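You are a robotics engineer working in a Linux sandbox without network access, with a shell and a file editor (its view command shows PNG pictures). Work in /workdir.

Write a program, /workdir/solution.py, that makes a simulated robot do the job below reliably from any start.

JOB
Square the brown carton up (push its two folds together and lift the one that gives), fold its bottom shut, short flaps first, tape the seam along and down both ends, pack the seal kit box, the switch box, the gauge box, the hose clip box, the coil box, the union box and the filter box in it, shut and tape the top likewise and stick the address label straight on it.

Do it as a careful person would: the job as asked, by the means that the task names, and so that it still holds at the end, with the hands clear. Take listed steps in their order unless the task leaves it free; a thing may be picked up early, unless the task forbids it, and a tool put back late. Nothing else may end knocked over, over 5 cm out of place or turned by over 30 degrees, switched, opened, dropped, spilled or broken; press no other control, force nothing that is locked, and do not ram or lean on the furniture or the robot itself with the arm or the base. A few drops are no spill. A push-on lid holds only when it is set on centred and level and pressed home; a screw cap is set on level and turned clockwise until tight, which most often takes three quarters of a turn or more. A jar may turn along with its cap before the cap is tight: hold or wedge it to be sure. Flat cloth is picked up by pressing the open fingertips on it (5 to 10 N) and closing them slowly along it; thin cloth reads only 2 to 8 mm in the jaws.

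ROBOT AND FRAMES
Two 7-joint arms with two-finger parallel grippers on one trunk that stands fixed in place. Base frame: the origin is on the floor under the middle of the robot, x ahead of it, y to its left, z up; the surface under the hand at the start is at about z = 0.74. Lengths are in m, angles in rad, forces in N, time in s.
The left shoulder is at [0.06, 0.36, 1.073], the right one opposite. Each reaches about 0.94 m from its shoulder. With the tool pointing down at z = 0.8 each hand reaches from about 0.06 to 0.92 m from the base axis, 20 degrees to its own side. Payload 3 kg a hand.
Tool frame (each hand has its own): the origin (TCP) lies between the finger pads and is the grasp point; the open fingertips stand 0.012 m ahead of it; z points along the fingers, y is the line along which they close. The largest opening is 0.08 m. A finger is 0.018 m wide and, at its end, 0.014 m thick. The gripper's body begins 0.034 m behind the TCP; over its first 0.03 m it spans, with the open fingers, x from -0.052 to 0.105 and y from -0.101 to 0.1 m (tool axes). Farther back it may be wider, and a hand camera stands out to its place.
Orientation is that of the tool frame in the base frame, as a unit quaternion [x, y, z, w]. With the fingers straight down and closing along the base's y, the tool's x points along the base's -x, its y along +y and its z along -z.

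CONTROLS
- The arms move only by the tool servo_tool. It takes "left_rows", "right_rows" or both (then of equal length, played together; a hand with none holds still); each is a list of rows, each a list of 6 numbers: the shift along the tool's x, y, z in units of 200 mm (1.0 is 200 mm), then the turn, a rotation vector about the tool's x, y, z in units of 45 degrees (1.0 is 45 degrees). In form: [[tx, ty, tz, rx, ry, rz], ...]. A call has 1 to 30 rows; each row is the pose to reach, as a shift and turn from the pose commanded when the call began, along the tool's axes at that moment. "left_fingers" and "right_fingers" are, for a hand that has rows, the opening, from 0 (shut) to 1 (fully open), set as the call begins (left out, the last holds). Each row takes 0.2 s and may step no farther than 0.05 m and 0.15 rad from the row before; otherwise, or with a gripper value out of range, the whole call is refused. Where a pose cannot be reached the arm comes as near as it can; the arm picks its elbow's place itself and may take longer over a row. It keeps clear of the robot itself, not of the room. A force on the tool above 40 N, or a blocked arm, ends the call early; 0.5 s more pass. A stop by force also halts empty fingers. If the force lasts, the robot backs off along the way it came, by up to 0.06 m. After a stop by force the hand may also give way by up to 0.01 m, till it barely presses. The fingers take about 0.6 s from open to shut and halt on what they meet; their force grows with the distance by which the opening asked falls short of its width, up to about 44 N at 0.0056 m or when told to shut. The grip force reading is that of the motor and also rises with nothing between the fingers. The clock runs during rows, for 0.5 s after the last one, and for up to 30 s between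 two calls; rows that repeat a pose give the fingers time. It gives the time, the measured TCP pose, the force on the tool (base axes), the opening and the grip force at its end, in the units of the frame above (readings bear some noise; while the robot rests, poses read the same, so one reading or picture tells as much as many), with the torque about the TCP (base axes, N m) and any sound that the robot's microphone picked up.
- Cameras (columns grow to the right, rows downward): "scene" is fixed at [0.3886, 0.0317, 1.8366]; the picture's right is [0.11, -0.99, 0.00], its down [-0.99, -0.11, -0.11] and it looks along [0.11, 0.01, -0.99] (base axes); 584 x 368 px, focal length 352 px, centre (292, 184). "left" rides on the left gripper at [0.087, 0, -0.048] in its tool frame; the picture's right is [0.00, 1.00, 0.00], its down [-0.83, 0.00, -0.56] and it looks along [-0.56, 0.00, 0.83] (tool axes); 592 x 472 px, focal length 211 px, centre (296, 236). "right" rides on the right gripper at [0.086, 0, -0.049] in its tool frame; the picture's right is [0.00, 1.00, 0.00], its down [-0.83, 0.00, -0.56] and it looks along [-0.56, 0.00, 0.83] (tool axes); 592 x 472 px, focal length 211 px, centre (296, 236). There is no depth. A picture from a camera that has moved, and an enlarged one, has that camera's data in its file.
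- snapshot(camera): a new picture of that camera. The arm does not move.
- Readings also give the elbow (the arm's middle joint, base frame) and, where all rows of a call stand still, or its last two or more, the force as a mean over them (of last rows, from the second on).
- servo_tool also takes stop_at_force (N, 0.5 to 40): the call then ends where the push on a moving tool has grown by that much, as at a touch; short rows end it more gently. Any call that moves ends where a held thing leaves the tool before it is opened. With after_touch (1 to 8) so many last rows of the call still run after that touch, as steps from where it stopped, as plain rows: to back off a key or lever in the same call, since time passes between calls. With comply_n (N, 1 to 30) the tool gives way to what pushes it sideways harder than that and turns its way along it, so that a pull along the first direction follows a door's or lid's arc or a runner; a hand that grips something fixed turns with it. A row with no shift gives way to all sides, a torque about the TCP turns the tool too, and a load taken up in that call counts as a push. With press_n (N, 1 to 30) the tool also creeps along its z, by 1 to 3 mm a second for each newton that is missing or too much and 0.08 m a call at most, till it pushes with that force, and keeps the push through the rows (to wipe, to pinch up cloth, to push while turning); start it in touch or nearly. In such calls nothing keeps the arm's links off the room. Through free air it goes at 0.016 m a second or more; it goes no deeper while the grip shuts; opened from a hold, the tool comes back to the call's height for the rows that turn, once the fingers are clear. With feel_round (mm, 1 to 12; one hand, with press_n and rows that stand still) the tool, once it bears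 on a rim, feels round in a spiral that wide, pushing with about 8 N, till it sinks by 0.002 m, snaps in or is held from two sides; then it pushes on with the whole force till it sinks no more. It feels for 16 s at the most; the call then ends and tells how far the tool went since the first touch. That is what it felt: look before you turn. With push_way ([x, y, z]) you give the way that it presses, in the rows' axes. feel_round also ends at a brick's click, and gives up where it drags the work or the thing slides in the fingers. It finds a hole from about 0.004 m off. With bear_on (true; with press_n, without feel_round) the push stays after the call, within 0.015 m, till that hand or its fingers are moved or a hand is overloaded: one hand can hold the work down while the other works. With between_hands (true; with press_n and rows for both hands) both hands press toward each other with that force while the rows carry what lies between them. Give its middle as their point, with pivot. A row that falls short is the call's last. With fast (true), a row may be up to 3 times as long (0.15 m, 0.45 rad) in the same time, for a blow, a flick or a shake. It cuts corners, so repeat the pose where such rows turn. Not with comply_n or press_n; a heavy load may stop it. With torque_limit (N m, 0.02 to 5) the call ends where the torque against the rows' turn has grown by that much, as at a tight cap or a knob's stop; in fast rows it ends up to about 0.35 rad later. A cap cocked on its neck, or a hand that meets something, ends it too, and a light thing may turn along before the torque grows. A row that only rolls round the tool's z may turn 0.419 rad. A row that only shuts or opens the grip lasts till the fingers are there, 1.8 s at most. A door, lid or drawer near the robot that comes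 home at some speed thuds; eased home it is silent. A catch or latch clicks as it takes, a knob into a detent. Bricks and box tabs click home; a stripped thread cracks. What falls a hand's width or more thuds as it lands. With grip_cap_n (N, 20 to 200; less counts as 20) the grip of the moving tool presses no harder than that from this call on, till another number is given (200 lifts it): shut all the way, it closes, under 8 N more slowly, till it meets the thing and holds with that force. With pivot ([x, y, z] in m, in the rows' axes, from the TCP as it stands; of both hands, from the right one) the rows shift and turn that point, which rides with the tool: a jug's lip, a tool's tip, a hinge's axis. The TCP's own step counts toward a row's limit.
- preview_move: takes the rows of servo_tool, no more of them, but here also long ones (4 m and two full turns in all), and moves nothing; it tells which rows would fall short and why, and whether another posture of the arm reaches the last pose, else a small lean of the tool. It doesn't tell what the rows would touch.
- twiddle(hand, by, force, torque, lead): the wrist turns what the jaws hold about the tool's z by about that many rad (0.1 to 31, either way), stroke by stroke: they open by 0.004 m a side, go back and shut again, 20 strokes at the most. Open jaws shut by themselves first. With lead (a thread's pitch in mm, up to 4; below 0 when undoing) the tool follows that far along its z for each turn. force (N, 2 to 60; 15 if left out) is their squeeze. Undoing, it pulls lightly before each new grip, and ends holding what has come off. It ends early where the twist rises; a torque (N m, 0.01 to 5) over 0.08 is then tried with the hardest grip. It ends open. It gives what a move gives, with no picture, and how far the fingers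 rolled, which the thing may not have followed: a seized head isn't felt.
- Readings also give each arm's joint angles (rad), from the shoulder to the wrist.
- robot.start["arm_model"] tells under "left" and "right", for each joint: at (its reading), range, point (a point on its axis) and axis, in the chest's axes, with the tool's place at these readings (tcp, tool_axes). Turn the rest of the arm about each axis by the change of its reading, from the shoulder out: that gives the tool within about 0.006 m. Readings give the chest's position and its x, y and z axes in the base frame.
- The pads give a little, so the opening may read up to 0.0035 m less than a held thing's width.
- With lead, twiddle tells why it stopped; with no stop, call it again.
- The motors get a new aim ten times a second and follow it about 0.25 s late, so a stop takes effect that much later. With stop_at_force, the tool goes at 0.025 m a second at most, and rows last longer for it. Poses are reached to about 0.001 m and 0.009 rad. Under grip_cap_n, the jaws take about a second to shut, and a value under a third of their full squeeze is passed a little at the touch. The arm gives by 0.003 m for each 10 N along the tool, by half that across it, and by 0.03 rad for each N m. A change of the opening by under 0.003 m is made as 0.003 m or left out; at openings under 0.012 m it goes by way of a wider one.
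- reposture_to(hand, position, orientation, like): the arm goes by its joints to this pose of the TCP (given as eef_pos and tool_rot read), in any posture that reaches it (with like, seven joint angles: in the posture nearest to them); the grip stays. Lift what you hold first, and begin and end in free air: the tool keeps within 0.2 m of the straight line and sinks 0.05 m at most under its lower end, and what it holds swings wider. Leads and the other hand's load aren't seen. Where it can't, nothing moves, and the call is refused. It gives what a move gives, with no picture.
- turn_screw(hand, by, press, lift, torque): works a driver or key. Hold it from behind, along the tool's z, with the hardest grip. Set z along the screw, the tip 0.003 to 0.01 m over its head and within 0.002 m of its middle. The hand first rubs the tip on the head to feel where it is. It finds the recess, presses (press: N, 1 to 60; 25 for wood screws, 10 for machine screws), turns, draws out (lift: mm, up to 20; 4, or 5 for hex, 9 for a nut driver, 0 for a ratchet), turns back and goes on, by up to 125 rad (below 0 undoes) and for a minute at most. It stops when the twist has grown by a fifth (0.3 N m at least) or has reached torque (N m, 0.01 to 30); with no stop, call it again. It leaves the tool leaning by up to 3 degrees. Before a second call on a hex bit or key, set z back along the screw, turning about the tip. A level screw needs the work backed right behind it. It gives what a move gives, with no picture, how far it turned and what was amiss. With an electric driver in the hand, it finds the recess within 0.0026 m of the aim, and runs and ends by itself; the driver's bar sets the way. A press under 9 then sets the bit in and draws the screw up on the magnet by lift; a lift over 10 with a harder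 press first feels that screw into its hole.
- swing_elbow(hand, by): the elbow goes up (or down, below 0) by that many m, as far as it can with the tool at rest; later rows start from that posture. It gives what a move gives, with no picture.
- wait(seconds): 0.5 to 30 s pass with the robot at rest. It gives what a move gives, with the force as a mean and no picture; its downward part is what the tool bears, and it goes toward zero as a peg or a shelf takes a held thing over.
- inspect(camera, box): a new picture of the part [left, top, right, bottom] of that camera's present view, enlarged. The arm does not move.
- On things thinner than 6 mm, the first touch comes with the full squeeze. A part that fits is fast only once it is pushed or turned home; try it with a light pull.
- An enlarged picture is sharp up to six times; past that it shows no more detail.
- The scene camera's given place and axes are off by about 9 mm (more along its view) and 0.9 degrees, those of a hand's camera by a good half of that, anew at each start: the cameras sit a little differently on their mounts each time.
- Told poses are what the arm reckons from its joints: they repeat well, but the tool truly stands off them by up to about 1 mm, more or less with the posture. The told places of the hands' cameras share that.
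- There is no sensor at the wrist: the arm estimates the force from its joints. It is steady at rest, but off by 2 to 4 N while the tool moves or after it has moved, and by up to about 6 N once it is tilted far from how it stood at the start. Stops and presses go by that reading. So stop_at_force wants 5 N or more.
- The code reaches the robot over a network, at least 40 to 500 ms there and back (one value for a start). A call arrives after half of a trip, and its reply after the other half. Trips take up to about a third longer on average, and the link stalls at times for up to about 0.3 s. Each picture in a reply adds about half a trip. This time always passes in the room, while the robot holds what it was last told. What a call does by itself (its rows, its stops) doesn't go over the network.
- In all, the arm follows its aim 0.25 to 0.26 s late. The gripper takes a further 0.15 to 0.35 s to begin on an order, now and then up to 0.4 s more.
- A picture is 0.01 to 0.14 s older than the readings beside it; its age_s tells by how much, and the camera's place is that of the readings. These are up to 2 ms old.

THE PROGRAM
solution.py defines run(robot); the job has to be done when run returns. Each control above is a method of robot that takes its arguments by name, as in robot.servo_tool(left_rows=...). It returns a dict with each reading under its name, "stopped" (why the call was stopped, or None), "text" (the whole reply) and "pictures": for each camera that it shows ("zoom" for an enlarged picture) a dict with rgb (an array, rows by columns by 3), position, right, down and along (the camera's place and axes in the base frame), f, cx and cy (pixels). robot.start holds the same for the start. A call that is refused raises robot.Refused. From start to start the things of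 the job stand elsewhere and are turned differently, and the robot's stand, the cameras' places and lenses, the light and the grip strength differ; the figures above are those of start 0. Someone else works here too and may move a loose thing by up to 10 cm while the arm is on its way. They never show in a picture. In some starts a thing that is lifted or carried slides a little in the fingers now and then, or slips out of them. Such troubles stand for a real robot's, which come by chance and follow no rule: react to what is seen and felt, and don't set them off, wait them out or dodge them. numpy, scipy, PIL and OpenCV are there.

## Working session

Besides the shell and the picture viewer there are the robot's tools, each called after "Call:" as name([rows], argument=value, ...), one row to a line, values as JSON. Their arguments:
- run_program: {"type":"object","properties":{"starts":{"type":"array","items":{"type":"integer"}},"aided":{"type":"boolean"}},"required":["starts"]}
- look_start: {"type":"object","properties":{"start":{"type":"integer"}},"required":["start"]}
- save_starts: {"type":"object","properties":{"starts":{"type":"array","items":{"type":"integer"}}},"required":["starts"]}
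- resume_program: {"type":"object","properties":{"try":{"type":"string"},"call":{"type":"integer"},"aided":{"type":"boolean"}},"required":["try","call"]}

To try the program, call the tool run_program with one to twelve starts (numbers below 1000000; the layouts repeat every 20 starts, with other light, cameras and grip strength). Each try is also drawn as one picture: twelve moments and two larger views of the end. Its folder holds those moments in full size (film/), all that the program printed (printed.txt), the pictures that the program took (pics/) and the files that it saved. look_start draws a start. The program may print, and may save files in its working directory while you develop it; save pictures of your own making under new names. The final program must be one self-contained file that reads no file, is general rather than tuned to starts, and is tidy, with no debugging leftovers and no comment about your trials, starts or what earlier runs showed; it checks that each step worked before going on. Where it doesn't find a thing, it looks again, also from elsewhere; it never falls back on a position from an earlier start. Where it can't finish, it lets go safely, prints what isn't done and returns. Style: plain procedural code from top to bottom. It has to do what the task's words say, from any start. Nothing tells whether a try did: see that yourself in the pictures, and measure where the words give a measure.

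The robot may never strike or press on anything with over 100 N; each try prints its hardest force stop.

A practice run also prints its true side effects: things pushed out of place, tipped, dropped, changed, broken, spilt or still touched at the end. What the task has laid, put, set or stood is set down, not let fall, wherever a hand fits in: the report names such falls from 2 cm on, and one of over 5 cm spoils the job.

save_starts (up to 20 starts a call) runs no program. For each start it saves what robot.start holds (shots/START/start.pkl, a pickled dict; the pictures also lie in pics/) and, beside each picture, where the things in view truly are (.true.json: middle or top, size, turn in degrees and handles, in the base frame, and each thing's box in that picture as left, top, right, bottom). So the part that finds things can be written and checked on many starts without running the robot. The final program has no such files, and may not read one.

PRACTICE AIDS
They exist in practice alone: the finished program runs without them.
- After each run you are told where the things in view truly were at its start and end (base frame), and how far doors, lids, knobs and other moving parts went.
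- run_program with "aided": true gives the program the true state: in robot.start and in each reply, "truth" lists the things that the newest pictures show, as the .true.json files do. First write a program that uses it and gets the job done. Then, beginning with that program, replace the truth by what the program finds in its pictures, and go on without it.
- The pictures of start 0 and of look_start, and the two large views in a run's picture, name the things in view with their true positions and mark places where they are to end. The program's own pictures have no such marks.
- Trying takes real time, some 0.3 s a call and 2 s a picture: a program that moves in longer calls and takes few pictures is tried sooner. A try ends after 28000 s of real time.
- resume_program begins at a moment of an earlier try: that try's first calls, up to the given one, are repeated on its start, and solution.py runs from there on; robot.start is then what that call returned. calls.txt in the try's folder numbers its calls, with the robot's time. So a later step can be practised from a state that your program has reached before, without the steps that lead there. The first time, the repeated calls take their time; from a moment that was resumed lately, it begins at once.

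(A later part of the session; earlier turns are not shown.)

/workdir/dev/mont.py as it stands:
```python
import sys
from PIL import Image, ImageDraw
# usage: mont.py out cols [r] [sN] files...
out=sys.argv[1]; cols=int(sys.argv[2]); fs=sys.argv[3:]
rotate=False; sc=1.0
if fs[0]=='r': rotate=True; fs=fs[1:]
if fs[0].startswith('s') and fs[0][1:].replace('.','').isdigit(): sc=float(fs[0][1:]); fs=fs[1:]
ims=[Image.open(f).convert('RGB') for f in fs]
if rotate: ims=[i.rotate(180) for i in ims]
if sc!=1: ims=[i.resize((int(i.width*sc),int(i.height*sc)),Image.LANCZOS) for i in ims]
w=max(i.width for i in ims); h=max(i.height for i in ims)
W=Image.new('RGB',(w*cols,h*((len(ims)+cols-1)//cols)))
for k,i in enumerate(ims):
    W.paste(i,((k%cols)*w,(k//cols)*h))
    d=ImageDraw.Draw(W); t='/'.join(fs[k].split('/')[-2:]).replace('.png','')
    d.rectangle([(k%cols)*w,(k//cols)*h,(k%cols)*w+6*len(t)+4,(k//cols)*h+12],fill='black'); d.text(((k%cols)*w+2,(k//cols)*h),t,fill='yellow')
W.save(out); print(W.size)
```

Call:
resume_program(try="030_start15", call=87, aided=true)

```text
start 15: the program ran to its end; ended at 398 s after 71 calls; force stops 0; side effects: none; picture: runs/042_start15/film.png
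truly, at the start (base frame, m): brown carton middle [0.56, -0.115, 0.742], turned -90.0 degrees; seal kit box middle [0.443, 0.269, 0.752], turned -68.0 degrees; brown carton inside top [0.515, -0.115, 0.828], turned -90.0 degrees; switch box middle [0.666, 0.285, 0.754], turned -169.0 degrees; gauge box middle [0.53, 0.206, 0.758], turned 104.0 degrees; hose clip box middle [0.724, 0.108, 0.755], turned -52.0 degrees; coil box middle [0.743, 0.205, 0.76], turned 144.0 degrees; union box middle [0.534, 0.112, 0.753], turned -128.0 degrees; filter box middle [0.737, 0.017, 0.759], turned 18.0 degrees; address label middle [0.79, -0.4, 0.815], turned -90.0 degrees; brown carton back wall middle [0.56, -0.285, 0.752], turned to 178.0 degrees (shut 90.0, open 0.0); brown carton back bottom flap middle [0.466, -0.285, 0.752], turned to 0.0 degrees (shut 90.0, open 0.0); brown carton back top flap middle [0.654, -0.285, 0.752], turned to 0.0 degrees (shut 90.0, open 0.0); brown carton front bottom flap middle [0.466, -0.115, 0.742], turned to 0.0 degrees (shut 90.0, open 0.0); brown carton left wall middle [0.56, -0.08, 0.749], turned to 2.0 degrees (shut 90.0, open 0.0); brown carton left bottom flap middle [0.47, -0.08, 0.749], turned to 0.0 degrees (shut 90.0, open 0.0)
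truly, at the end (base frame, m): brown carton middle [0.577, -0.22, 0.876], turned 31.0 degrees; seal kit box middle [0.443, 0.269, 0.752], turned -68.0 degrees; brown carton inside top [0.532, -0.145, 0.921], turned 31.0 degrees; switch box middle [0.666, 0.285, 0.754], turned -169.0 degrees; gauge box middle [0.53, 0.206, 0.758], turned 104.0 degrees; hose clip box middle [0.724, 0.108, 0.755], turned -52.0 degrees; coil box middle [0.743, 0.205, 0.76], turned 144.0 degrees; union box middle [0.534, 0.112, 0.753], turned -128.0 degrees; filter box middle [0.737, 0.017, 0.759], turned 18.0 degrees; address label middle [0.79, -0.4, 0.815], turned -90.0 degrees; brown carton right bottom flap middle [0.601, -0.102, 0.923], turned to 90.0 degrees (shut 90.0, open 0.0); brown carton right wall middle [0.639, -0.08, 0.876], turned to 87.8 degrees (shut 90.0, open 0.0); brown carton left bottom flap middle [0.468, -0.186, 0.923], turned to 90.0 degrees (shut 90.0, open 0.0); brown carton left wall middle [0.43, -0.207, 0.876], turned to 87.8 degrees (shut 90.0, open 0.0); brown carton back bottom flap middle [0.515, -0.105, 0.927], turned to 90.2 degrees (shut 90.0, open 0.0); brown carton front bottom flap middle [0.554, -0.183, 0.927], turned to 90.2 degrees (shut 90.0, open 0.0)
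truly, parts that move: brown carton back wall turns from 90 (shut) to 0 (open) degrees: 178 at the start, 91 to 178 on the way, 92.2 at the end; brown carton back bottom flap turns from 90 (shut) to 0 (open) degrees: 0 at the start, -0.3 to 90.3 on the way, 90.2 at the end; brown carton back top flap turns from 90 (shut) to 0 (open) degrees: 0 at the start, 0 to 1.7 on the way, 1.6 at the end; brown carton front bottom flap turns from 90 (shut) to 0 (open) degrees: 0 at the start, 0 to 90.3 on the way, 90.2 at the end; brown carton left wall turns from 90 (shut) to 0 (open) degrees: 2 at the start, 2 to 89 on the way, 87.8 at the end; brown carton left bottom flap turns from 90 (shut) to 0 (open) degrees: 0 at the start, 0 to 90 on the way, 90 at the end; brown carton right bottom flap turns from 90 (shut) to 0 (open) degrees: 90 at the start, 89.7 to 90 on the way, 90 at the end; brown carton right wall turns from 90 (shut) to 0 (open) degrees: 89 at the start, 87.7 to 89 on the way, 87.8 at the end
 lbf=90 rbf=90  
top3 t=347  L [-1.2, 0.7, 14.4] R [-0.1, -0.1, 2.1] [0.39, 0.05, -0.1] ([0.53, -0.148, 0.921], 30.0) bbf=90 bw=92 fbf=90 lbf=90 rbf=90  
top4 t=352  L [-1.3, 0.7, 13.9] R [-0.2, -1.0, -0.5] [0.25, -0.04, -0.13] ([0.53, -0.148, 0.921], 30.0) bbf=90 bw=92 fbf=90 lbf=90 rbf=90  
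beyond t=356  L [-1.0, 0.2, 13.7] R [0.0, 0.3, -6.4] [0.06, 0.57, 0.01] ([0.53, -0.148, 0.921], 30.0) bbf=90 bw=92 fbf=90 lbf=90 rbf=90  
below t=360  L [-1.2, 0.2, 14.2] R [-0.4, 0.5, -4.7] [0.04, 0.4, 0.01] ([0.53, -0.148, 0.921], 30.0) bbf=90 bw=92 fbf=90 lbf=90 rbf=90  
in t=361  L [1.4, 1.1, 14.4] R [-8.1, -3.5, -4.6] [-0.22, 0.67, -0.49] ([0.531, -0.148, 0.921], 30.0) bbf=90 bw=92 fbf=90 lbf=90 rbf=90  
dn1 t=363  L [1.0, 1.6, 14.7] R [-5.7, -2.6, -3.3] [-0.14, 0.52, -0.29] ([0.531, -0.147, 0.921], 30.0) bbf=90 bw=92 fbf=90 lbf=90 rbf=90  
dn2 t=365  L [1.2, 1.9, 14.6] R [-5.3, -3.1, -4.3] [-0.05, 0.61, -0.11] ([0.531, -0.147, 0.921], 30.0) bbf=90 bw=92 fbf=90 lbf=90 rbf=90  
24 t=367  L [0.4, 2.4, 15.1] R [-3.3, -3.1, -7.5] [0.03, 0.76, -0.28] ([0.532, -0.147, 0.921], 30.0) bbf=90 bw=92 fbf=90 lbf=90 rbf=90  
36 t=368  L [1.1, 1.7, 14.5] R [-3.0, -1.4, -7.4] [0.03, 0.6, -0.42] ([0.531, -0.147, 0.921], 30.0) bbf=90 bw=92 fbf=90 lbf=90 rbf=90  
44 t=370  L [1.4, 1.4, 14.1] R [-2.6, -2.3, -6.2] [0.03, 0.63, -0.42] ([0.531, -0.147, 0.921], 30.0) bbf=90 bw=92 fbf=90 lbf=90 rbf=90  
52 t=371  L [5.0, 4.3, 13.7] R [-9.9, -7.6, -2.6] [-0.2, 0.79, -0.8] ([0.535, -0.145, 0.921], 31.0) bbf=90 bw=92 fbf=90 lbf=90 rbf=90  
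off t=373  L [4.8, 3.9, 13.9] R [1.4, -0.9, -5.5] [0.19, 0.49, 0.0] ([0.535, -0.145, 0.921], 31.0) bbf=90 bw=92 fbf=90 lbf=90 rbf=90  
off t=375  L [4.7, 4.7, 13.7] R [-0.9, -1.0, -7.4] [0.35, 0.39, -0.22] ([0.535, -0.145, 0.921], 31.0) bbf=90 bw=92 fbf=90 lbf=90 rbf=90  
free t=377  L [0.1, 2.6, -2.0] R [-1.0, -0.8, -7.1] [0.35, 0.36, -0.19] ([0.532, -0.145, 0.921], 31.0) bbf=90 bw=92 fbf=90 lbf=90 rbf=90  
low t=386.3  [0.5422, -0.5732, 0.8048] F [-2.1, -0.2, -4.5] T [0.01, 0.09, 0.04] w 0.022 g 39.5 
  off right stopped in row 11 (right hand): the force on the tool changed by as much as [ 0.0014 -0.0001  0.0035] 0.005
down t=389.1 stopped in row 11 (right hand): the force on the tool change [0.5432, -0.5733, 0.7675] F [0.0, 0.4, -2.4] T [-0.14, 0.28, 0.09] w 0.022 g 39.5 
    {'name': 'blue tape gun', 'centre': [0.581, -0.553, 0.769], 'size': [0.307, 0.125, 0.058], 'yaw': 5.0, 'tilt': 0, 'foot_top_z': [0.74, 0.798], 'handles': [[0.49, -0.579, 0.769]]}
```

```bash
cd /workdir; python dev/mont.py tmp/m.png 2 runs/042_start15/[ab]?.png; cut -c1-150 runs/042_start15/printed.txt
```

```text
(1184, 472)
  jump left [ 0.557 -0.033  1.073] [[0.68, 0.26, -0.02, 1.72, 0.0, 1.16, 0.67]]
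turned t=265  L [0.2, 1.7, -0.5] R [-0.8, 1.5, -0.7] ([0.57, -0.217, 0.876], 30.0, 90) bbf=-0 btf=0 bw=92 fbf=0 ftf=1 lbf=89 ltf=-0 lw=88 rbf=90 rw=88
   rack 92.3
   carton [ 0.526 -0.142  0.   ] 30.0 0.921 {'back wall': [0.0061, 0.0865, 0.876], 'right wall': [0.125, 0.0006, 0.876], 'left wall': [-0.1183, -0.001
20 t=272  L [-3.4, 8.2, -3.0] R [2.6, -9.1, -1.3] ([0.573, -0.223, 0.884], 30.0, 91) bbf=16 btf=0 bw=92 fbf=21 ftf=1 lbf=89 ltf=-0 lw=88 rbf=90 rtf=0 
45 t=274  L [-4.1, 6.9, -1.5] R [4.0, -8.0, 0.2] ([0.573, -0.224, 0.876], 30.0, 89) bbf=39 btf=0 bw=92 fbf=47 ftf=1 lbf=89 ltf=-0 lw=88 rbf=90 rtf=0 r
70 t=276  L [-4.1, 5.1, 4.6] R [3.5, -7.7, 1.9] ([0.573, -0.223, 0.876], 30.0, 90) bbf=62 btf=1 bw=92 fbf=67 ftf=2 lbf=89 ltf=-0 lw=88 rbf=90 rtf=0 rw
92 t=277  L [-7.5, 11.9, 4.2] R [3.4, -11.1, 6.3] ([0.574, -0.223, 0.876], 30.0, 90) bbf=87 btf=1 bw=92 fbf=87 ftf=2 lbf=90 ltf=-0 lw=88 rbf=90 rtf=0 
held t=288  L [-7.2, 11.6, 3.1] R [3.8, -11.0, 5.1] ([0.574, -0.223, 0.876], 30.0, 90) bbf=88 btf=1 bw=92 fbf=88 ftf=2 lbf=90 ltf=-0 lw=88 rbf=90 rtf=
back t=290  L [0.5, 1.0, -0.3] R [-2.7, 0.4, -2.7] ([0.573, -0.223, 0.876], 30.0, 90) bbf=52 btf=1 bw=92 fbf=52 ftf=1 lbf=89 ltf=-0 lw=88 rbf=90 rtf=0
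free t=292  L [-0.5, 1.5, -2.2] R [-0.7, -0.5, -1.3] ([0.573, -0.223, 0.876], 30.0, 90) bbf=52 btf=1 bw=92 fbf=52 ftf=1 lbf=89 ltf=-0 lw=88 rbf=90 rtf
   rack 92.3
   carton [ 0.53  -0.148  0.   ] 30.0 0.921 {'back wall': [0.0075, 0.0869, 0.876], 'left wall': [-0.1182, 0.0013, 0.876], 'right wall': [0.1254, -0.00
shut t=300.0  [0.5409, -0.5741, 0.7673] F [-0.3, 0.8, -0.8] T [-0.07, -0.16, 0.09] w 0.022 g 39.4 
up t=304.0  [0.5408, -0.5745, 1.1263] F [0.2, 0.0, -6.3] T [-0.07, 0.36, 0.0] w 0.022 g 38.2 
  jump left [ 0.469 -0.183  1.042] [[1.08, 0.44, -0.19, 1.55, 0.09, 1.17, 1.4]]
hold t=312  L [0.7, 2.1, 11.1] R [-1.2, -0.1, -6.2] [-0.03, 0.25, 0.0] ([0.53, -0.148, 0.921], 30.0) bbf=90 bw=92 fbf=90 lbf=90 rbf=90  
pre t=318  L [0.3, 3.0, 11.6] R [-1.1, -1.4, -5.0] [0.19, 0.24, -0.16] ([0.53, -0.148, 0.921], 30.0) bbf=90 bw=92 fbf=90 lbf=90 rbf=90  
press t=320  L [0.0, 2.9, 10.4] R [6.2, 2.6, -5.5] [0.69, -0.7, -0.29] ([0.529, -0.148, 0.921], 30.0) bbf=90 bw=92 fbf=90 lbf=90 rbf=90  
up t=322  L [-1.0, 2.7, 10.8] R [4.1, 1.5, -7.0] [0.71, -0.59, -0.25] ([0.529, -0.148, 0.921], 30.0) bbf=90 bw=92 fbf=90 lbf=90 rbf=90  
up3 t=324  L [-0.2, 2.6, 10.5] R [-0.1, -1.8, -7.0] [0.23, 0.26, -0.2] ([0.529, -0.148, 0.921], 30.0) bbf=90 bw=92 fbf=90 lbf=90 rbf=90  
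over t=327  L [-0.2, 2.5, 10.6] R [0.7, 0.3, -6.2] [0.38, 0.38, 0.03] ([0.53, -0.148, 0.921], 30.0) bbf=90 bw=92 fbf=90 lbf=90 rbf=90  
down t=329  L [-0.1, 2.8, 10.6] R [1.9, -0.5, -0.5] [0.35, 0.36, -0.01] ([0.529, -0.148, 0.921], 30.0) bbf=90 bw=92 fbf=90 lbf=90 rbf=90  
  off right  [0.018  0.0095 0.0014] 0.02
top t=332  L [0.6, 2.2, 9.9] R [1.2, -0.3, 1.8] [0.35, 0.19, -0.04] ([0.529, -0.148, 0.921], 30.0) bbf=90 bw=92 fbf=90 lbf=90 rbf=90  
  jump left [ 0.48  -0.022  1.004] [[0.73, 0.02, 0.01, 2.36, 0.29, 0.41, -0.56]]
side t=344  L [-3.0, 1.4, 14.7] R [0.1, -1.9, 1.8] [0.02, 0.23, -0.16] ([0.53, -0.148, 0.921], 30.0) bbf=90 bw=92 fbf=90 lbf=90 rbf=90  
top3 t=347  L [-1.2, 0.7, 14.4] R [-0.1, -0.1, 2.1] [0.39, 0.05, -0.1] ([0.53, -0.148, 0.921], 30.0) bbf=90 bw=92 fbf=90 lbf=90 rbf=90  
top4 t=352  L [-1.3, 0.7, 13.9] R [-0.2, -1.0, -0.5] [0.25, -0.04, -0.13] ([0.53, -0.148, 0.921], 30.0) bbf=90 bw=92 fbf=90 lbf=90 rbf=90  
beyond t=356  L [-1.0, 0.2, 13.7] R [0.0, 0.3, -6.4] [0.06, 0.57, 0.01] ([0.53, -0.148, 0.921], 30.0) bbf=90 bw=92 fbf=90 lbf=90 rbf=90  
below t=360  L [-1.2, 0.2, 14.2] R [-0.4, 0.5, -4.7] [0.04, 0.4, 0.01] ([0.53, -0.148, 0.921], 30.0) bbf=90 bw=92 fbf=90 lbf=90 rbf=90  
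in t=361  L [1.4, 1.1, 14.4] R [-8.1, -3.5, -4.6] [-0.22, 0.67, -0.49] ([0.531, -0.148, 0.921], 30.0) bbf=90 bw=92 fbf=90 lbf=90 rbf=90  
dn1 t=363  L [1.0, 1.6, 14.7] R [-5.7, -2.6, -3.3] [-0.14, 0.52, -0.29] ([0.531, -0.147, 0.921], 30.0) bbf=90 bw=92 fbf=90 lbf=90 rbf=90  
dn2 t=365  L [1.2, 1.9, 14.6] R [-5.3, -3.1, -4.3] [-0.05, 0.61, -0.11] ([0.531, -0.147, 0.921], 30.0) bbf=90 bw=92 fbf=90 lbf=90 rbf=90  
24 t=367  L [0.4, 2.4, 15.1] R [-3.3, -3.1, -7.5] [0.03, 0.76, -0.28] ([0.532, -0.147, 0.921], 30.0) bbf=90 bw=92 fbf=90 lbf=90 rbf=90  
36 t=368  L [1.1, 1.7, 14.5] R [-3.0, -1.4, -7.4] [0.03, 0.6, -0.42] ([0.531, -0.147, 0.921], 30.0) bbf=90 bw=92 fbf=90 lbf=90 rbf=90  
44 t=370  L [1.4, 1.4, 14.1] R [-2.6, -2.3, -6.2] [0.03, 0.63, -0.42] ([0.531, -0.147, 0.921], 30.0) bbf=90 bw=92 fbf=90 lbf=90 rbf=90  
52 t=371  L [5.0, 4.3, 13.7] R [-9.9, -7.6, -2.6] [-0.2, 0.79, -0.8] ([0.535, -0.145, 0.921], 31.0) bbf=90 bw=92 fbf=90 lbf=90 rbf=90  
off t=373  L [4.8, 3.9, 13.9] R [1.4, -0.9, -5.5] [0.19, 0.49, 0.0] ([0.535, -0.145, 0.921], 31.0) bbf=90 bw=92 fbf=90 lbf=90 rbf=90  
off t=375  L [4.7, 4.7, 13.7] R [-0.9, -1.0, -7.4] [0.35, 0.39, -0.22] ([0.535, -0.145, 0.921], 31.0) bbf=90 bw=92 fbf=90 lbf=90 rbf=90  
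free t=377  L [0.1, 2.6, -2.0] R [-1.0, -0.8, -7.1] [0.35, 0.36, -0.19] ([0.532, -0.145, 0.921], 31.0) bbf=90 bw=92 fbf=90 lbf=90 rbf=90  
low t=386.3  [0.5422, -0.5732, 0.8048] F [-2.1, -0.2, -4.5] T [0.01, 0.09, 0.04] w 0.022 g 39.5 
  off right stopped in row 11 (right hand): the force on the tool changed by as much as [ 0.0014 -0.0001  0.0035] 0.005
down t=389.1 stopped in row 11 (right hand): the force on the tool change [0.5432, -0.5733, 0.7675] F [0.0, 0.4, -2.4] T [-0.14, 0.28, 0.09] w 0.022 g
    {'name': 'blue tape gun', 'centre': [0.581, -0.553, 0.769], 'size': [0.307, 0.125, 0.058], 'yaw': 5.0, 'tilt': 0, 'foot_top_z': [0.74, 0.798], 'ha
```

View /workdir/tmp/m.png

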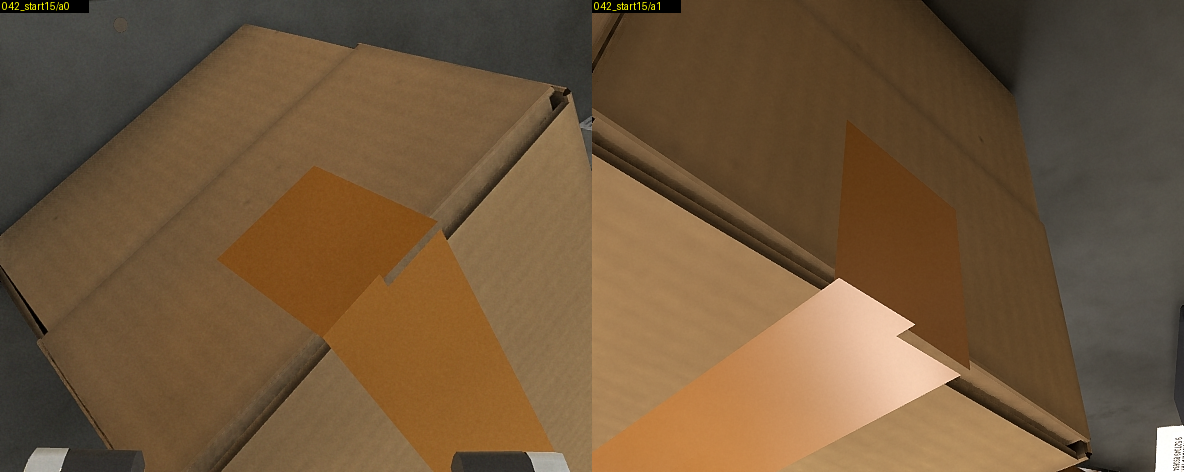

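```bash
cd /workdir; ls; ls dev runs | head -120
```

```text
dev
pics
runs
shots
solution.py
start0
tmp
dev:
grid.py
kin.py
kinlib.py
layouts.py
lib0.py
loc.py
mk.sh
mont.py
off.py
p1.py
p10.py
p11.py
p12.py
p13.py
p14.py
p2.py
p3.py
p4.py
p5.py
p6.py
p7.py
p8.py
p9.py
steps.py
tri.py

runs:
002_start17
003_start6
004_start6
005_start6
006_start6
007_start6
008_start6
009_start15
010_start15
011_start15
012_start15
013_start15
014_start15
015_start15
016_start6
017_start6
018_start6
019_start15
020_start15
021_start15
022_start15
023_start15
024_start15
025_start15
026_start15
027_start15
028_start15
029_start15
030_start15
031_start15
032_start15
033_start6
034_start15
035_start15
036_start15
037_start15
038_start15
039_start15
040_start15
041_start15
042_start15
```

```bash
cd /workdir; cat dev/lib0.py dev/kinlib.py
```

```text
import numpy as np, cv2, json, pickle, time
from scipy.spatial.transform import Rotation as Rot
from PIL import Image

A = np.array
def unit(v):
    v = A(v, float); return v / np.linalg.norm(v)
def rot(axis, deg):
    return Rot.from_rotvec(unit(axis) * np.radians(deg)).as_matrix()
def frame(z, y):
    z = unit(z); y = A(y, float); y = unit(y - z * (y @ z))
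    return np.column_stack([np.cross(y, z), y, z])
DOWN = frame([0, 0, -1], [0, 1, 0])
S = {}
def note(r):
    S['r'] = r
    return r
def pose(h):
    r = S['r']
    return A(r[h + '_eef_pos'], float), Rot.from_quat(r[h + '_tool_rot']).as_matrix()
def begin(robot):
    S['robot'] = robot; note(robot.start)
    S['cmd'] = {h: pose(h) for h in ('left', 'right')}
def interp(p0, R0, p1, R1, n):
    w = Rot.from_matrix(R0.T @ R1).as_rotvec()
    return [(p0 + (p1 - p0) * k / n, R0 @ Rot.from_rotvec(w * k / n).as_matrix()) for k in range(1, n + 1)]
def play(paths, fingers=None, **kw):
    n = max(len(v) for v in paths.values())
    paths = {h: list(v) + [v[-1]] * (n - len(v)) for h, v in paths.items()}
    fine = {h: [] for h in paths}; last = dict(S['cmd'])
    for k in range(n):
        m = 1
        for h in paths:
            (p0, R0), (p, R) = last[h], paths[h][k]
            m = max(m, int(np.ceil(np.linalg.norm(p - p0) / 0.048)), int(np.ceil(np.linalg.norm(Rot.from_matrix(R0.T @ R).as_rotvec()) / 0.145)))
        for h in paths:
            fine[h] += interp(*last[h], *paths[h][k], m); last[h] = paths[h][k]
    paths = fine
    n = max(len(v) for v in paths.values())
    for i in range(0, n, 30):
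        args = dict(kw)
        for h, path in paths.items():
            path = path + [path[-1]] * (n - len(path))
            p0, R0 = S['cmd'][h]
            part = path[i:i + 30]
            args[h + '_rows'] = [list(map(float, np.r_[R0.T @ (p - p0) / 0.2, Rot.from_matrix(R0.T @ R).as_rotvec() / (np.pi / 4)])) for p, R in part]
            if fingers and h in fingers and i == 0:
                args[h + '_fingers'] = float(fingers[h] / 0.08)
        r = note(S['robot'].servo_tool(**args))
        for h, path in paths.items():
            want = (path + [path[-1]] * (n - len(path)))[i:i + 30][-1]
            p, R = pose(h)
            err = np.linalg.norm(p - want[0]); ang = np.linalg.norm(Rot.from_matrix(R.T @ want[1]).as_rotvec())
            if r['stopped'] or err > 0.015 or ang > 0.08:
                S['cmd'][h] = (p, R)
                print('  off', h, (r['stopped'] or '')[:75], np.round(p - want[0], 4), round(ang, 3))
            else:
                S['cmd'][h] = want
        if r['stopped']: break
    return r
def move(goals, fingers=None, step=0.04, turn=0.13, **kw):
    n = 1
    G = {}
    for h, (p, R) in goals.items():
        p0, R0 = S['cmd'][h]
        p = p0 if p is None else A(p, float); R = R0 if R is None else R
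        G[h] = (p, R)
        n = max(n, int(np.ceil(np.linalg.norm(p - p0) / step)), int(np.ceil(np.linalg.norm(Rot.from_matrix(R0.T @ R).as_rotvec()) / turn)))
    return play({h: interp(*S['cmd'][h], *G[h], n) for h in G}, fingers, **kw)
def go(h, p=None, R=None, w=None, **kw):
    return move({h: (p, R)}, None if w is None else {h: w}, **kw)
def repost(h, p, R, like=None):
    kw = {} if like is None else dict(like=[float(x) for x in like])
    r = note(S['robot'].reposture_to(hand=h, position=[float(x) for x in p], orientation=[float(x) for x in Rot.from_matrix(R).as_quat()], **kw))
    S['cmd'][h] = pose(h)
    return r
def snap(cam, name=None):
    r = S['robot'].snapshot(camera=cam)
    pic = r['pictures'][cam]
    if name:
        Image.fromarray(pic['rgb']).save(name + '.png'); pickle.dump(dict(pic=pic, truth=r.get('truth')), open(name + '.pkl', 'wb'))
    return pic
def zoom(cam, box, name):
    r = S['robot'].inspect(camera=cam, box=[int(x) for x in box])
    pic = r['pictures']['zoom']
    Image.fromarray(pic['rgb']).save(name + '.png'); pickle.dump(dict(pic=pic, truth=r.get('truth')), open(name + '.pkl', 'wb'))
    return pic
def project(pic, P):
    d = A(P, float) - pic['position']
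    z = d @ pic['along']
    return np.stack([pic['cx'] + pic['f'] * (d @ pic['right']) / z, pic['cy'] + pic['f'] * (d @ pic['down']) / z], -1)
def zoom_at(cam, pic, P, half, name):
    u, v = project(pic, P); H, W = pic['rgb'].shape[:2]
    return zoom(cam, [max(0, u - half), max(0, v - half * .8), min(W, u + half), min(H, v + half * .8)], name)
def show(tag=''):
    r = S['r']
    print(tag, 't=%.1f' % r['t'], 'stop:', r['stopped'])
    for h in ('left', 'right'):
        print('   ', h, r[h + '_eef_pos'], 'F', r[h + '_ft_force'], 'T', r[h + '_wrist_torque'], 'w', r[h + '_gripper_width'], 'g', r[h + '_grasp_force'], 'q', r[h + '_joint angles'])
CAMP = A([0.0865, 0, -0.0485]); CAMA = unit([-0.56, 0, 0.83])
def look_pose(target, along, dist, yaxis):
    """tool pose whose camera looks along `along` at target from dist; tool y ~ yaxis"""
    Fw = frame(along, yaxis); Fc = frame(CAMA, [0, 1, 0])
    R = Fw @ Fc.T
    return A(target, float) - unit(along) * dist - R @ CAMP, R
def truth(r=None):
    r = r or S['r']
    return {t['name']: t for t in (r.get('truth') or [])}
def carton_state(tag='', r=None):
    T = truth(r)
    c = T.get('brown carton')
    s = ' '.join(''.join(w[0] for w in n.split()[2:]) + '=%.1f' % t['now'] for n, t in sorted(T.items()) if 'now' in t)
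    print(tag, 'carton', c and (c['centre'], c['yaw'], c['tilt']), s)
def brief(tag=''):
    r = S['r']
    print(tag, 't=%.1f' % r['t'], 'STOP' if r['stopped'] else '', 'L', r['left_eef_pos'], r['left_ft_force'], 'R', r['right_eef_pos'], r['right_ft_force'], [v for k, v in r.items() if 'sound' in k] or '')
sin=lambda a:np.sin(np.radians(a)); cos=lambda a:np.cos(np.radians(a))
def gunpose(roller,t,theta,n=A([0,0,1.]),ug=0.055):
    t=unit(t)
    u=-(t*cos(theta)+n*sin(theta)); v=-t*sin(theta)+n*cos(theta); w=np.cross(u,v)
    return A(roller)-(0.2327-ug)*u+0.0364*v, np.column_stack([-u,v,-w])
def hb(h,tag=''):
    r=S['r']; print(tag,'t=%.1f'%r['t'],(r['stopped'] or '')[:60],r[h+'_eef_pos'],'F',r[h+'_ft_force'],'T',r[h+'_wrist_torque'],'w',r[h+'_gripper_width'],'g',r[h+'_grasp_force'],[v for k, v in r.items() if 'sound' in k] or '')
def tprint(*names):
    for n,t in truth().items():
        if any(k in n for k in names): print('   ',{k:v for k,v in t.items() if k not in('box',)})
def cs(tag=''):
    r=S['r']; T=truth(); c=T.get('brown carton')
    s=' '.join(''.join(w[0] for w in n.split()[2:]) + '=%.0f' % t['now'] for n, t in sorted(T.items()) if 'now' in t)
    print(tag,'t=%.0f'%r['t'],'STOP' if r['stopped'] else '','L',r['left_ft_force'],'R',r['right_ft_force'],c and (c['centre'],c['yaw'],c['tilt']),s,[v for k, v in r.items() if 'sound' in k] or '')
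def fx(z,x):
    z=unit(z); return frame(z,np.cross(z,A(x,float)))
def rod(a,t):
    K=A([[0,-a[2],a[1]],[a[2],0,-a[0]],[-a[1],a[0],0]]); return np.eye(3)+np.sin(t)*K+(1-np.cos(t))*K@K
ARM={}
def load_arms(start):
    chest=A(start['chest position'])
    for h,m in start['arm_model'].items():
        ax=A(m['axis']); ax=ax/np.linalg.norm(ax,axis=1)[:,None]
        ARM[h]=(A(m['at']),A(m['range']),A(m['point'])+chest,ax,A(m['tcp'])+chest,Rot.from_matrix(A(m['tool_axes']).T).as_matrix())
def fk(h,q):
    at,rng,pt,ax,tcp,T=ARM[h]
    R=np.eye(3); t=np.zeros(3); P=[];W=[]
    for i in range(7):
        P.append(R@pt[i]+t); W.append(R@ax[i])
        Ri=rod(ax[i],q[i]-at[i]); t=t+R@(pt[i]-Ri@pt[i]); R=R@Ri
    p=R@tcp+t; P=A(P);W=A(W)
    return p,R@T,np.vstack([np.cross(W,p-P).T,W.T]),P
def ik(h,p,R,q0,it=60,pull=0.15):
    rng=ARM[h][1]; q=A(q0,float); mid=rng.mean(1); half=(rng[:,1]-rng[:,0])/2
    for k in range(it):
        pc,Rc,J,_=fk(h,q)
        e=np.r_[p-pc,0.3*Rot.from_matrix(R@Rc.T).as_rotvec()]; J=J*A([1,1,1,.3,.3,.3])[:,None]
        Ji=J.T@np.linalg.inv(J@J.T+1e-4*np.eye(6))
        dq=Ji@e
        if k<it-6: dq=dq-(np.eye(7)-Ji@J)@(pull*(3*((q-mid)/half)**5+q*A([0,0,1,0,0,0,0])))
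        dq*=min(1,0.3/(np.abs(dq).max()+1e-9))
        q=np.clip(q+dq,rng[:,0],rng[:,1])
    pc,Rc,J,_=fk(h,q)
    return q,np.linalg.norm(p-pc)+0.3*np.linalg.norm(Rot.from_matrix(R@Rc.T).as_rotvec())
def margin(h,q):
    rng=ARM[h][1]; return float(np.minimum(q-rng[:,0],rng[:,1]-q).min())
def postures(h,p,R):
    out=[]
    for q5 in (0,1.5,-1.5):
        for q7 in (-2.5,-0.8,1.0):
            q,e=ik(h,A(p),R,[0.3,0.3,0,2,q5,1.2,q7])
            if e<0.002 and not any(np.abs(q-o).max()<0.3 for o in out): out.append(q)
    return sorted(out,key=lambda q:-min(margin(h,q),0.5)+0.1*abs(q[2])+0.05*abs(q[4]))
def follow(h,q,poses,n=10):
    out=[]
    for p,R in poses:
        p0,R0,_,_=fk(h,q); worst=0; m=9
        for pk,Rk in interp(p0,R0,A(p),R,n):
            q,e=ik(h,pk,Rk,q,it=10); worst=max(worst,e); m=min(m,margin(h,q))
        out.append((q.copy(),worst,m))
    return out
def jump(h,p,R):
    qs=postures(h,p,R)
    print('  jump',h,np.round(p,3),[np.round(q,2).tolist() for q in qs[:1]])
    return repost(h,p,R,qs[0] if qs else None)
```

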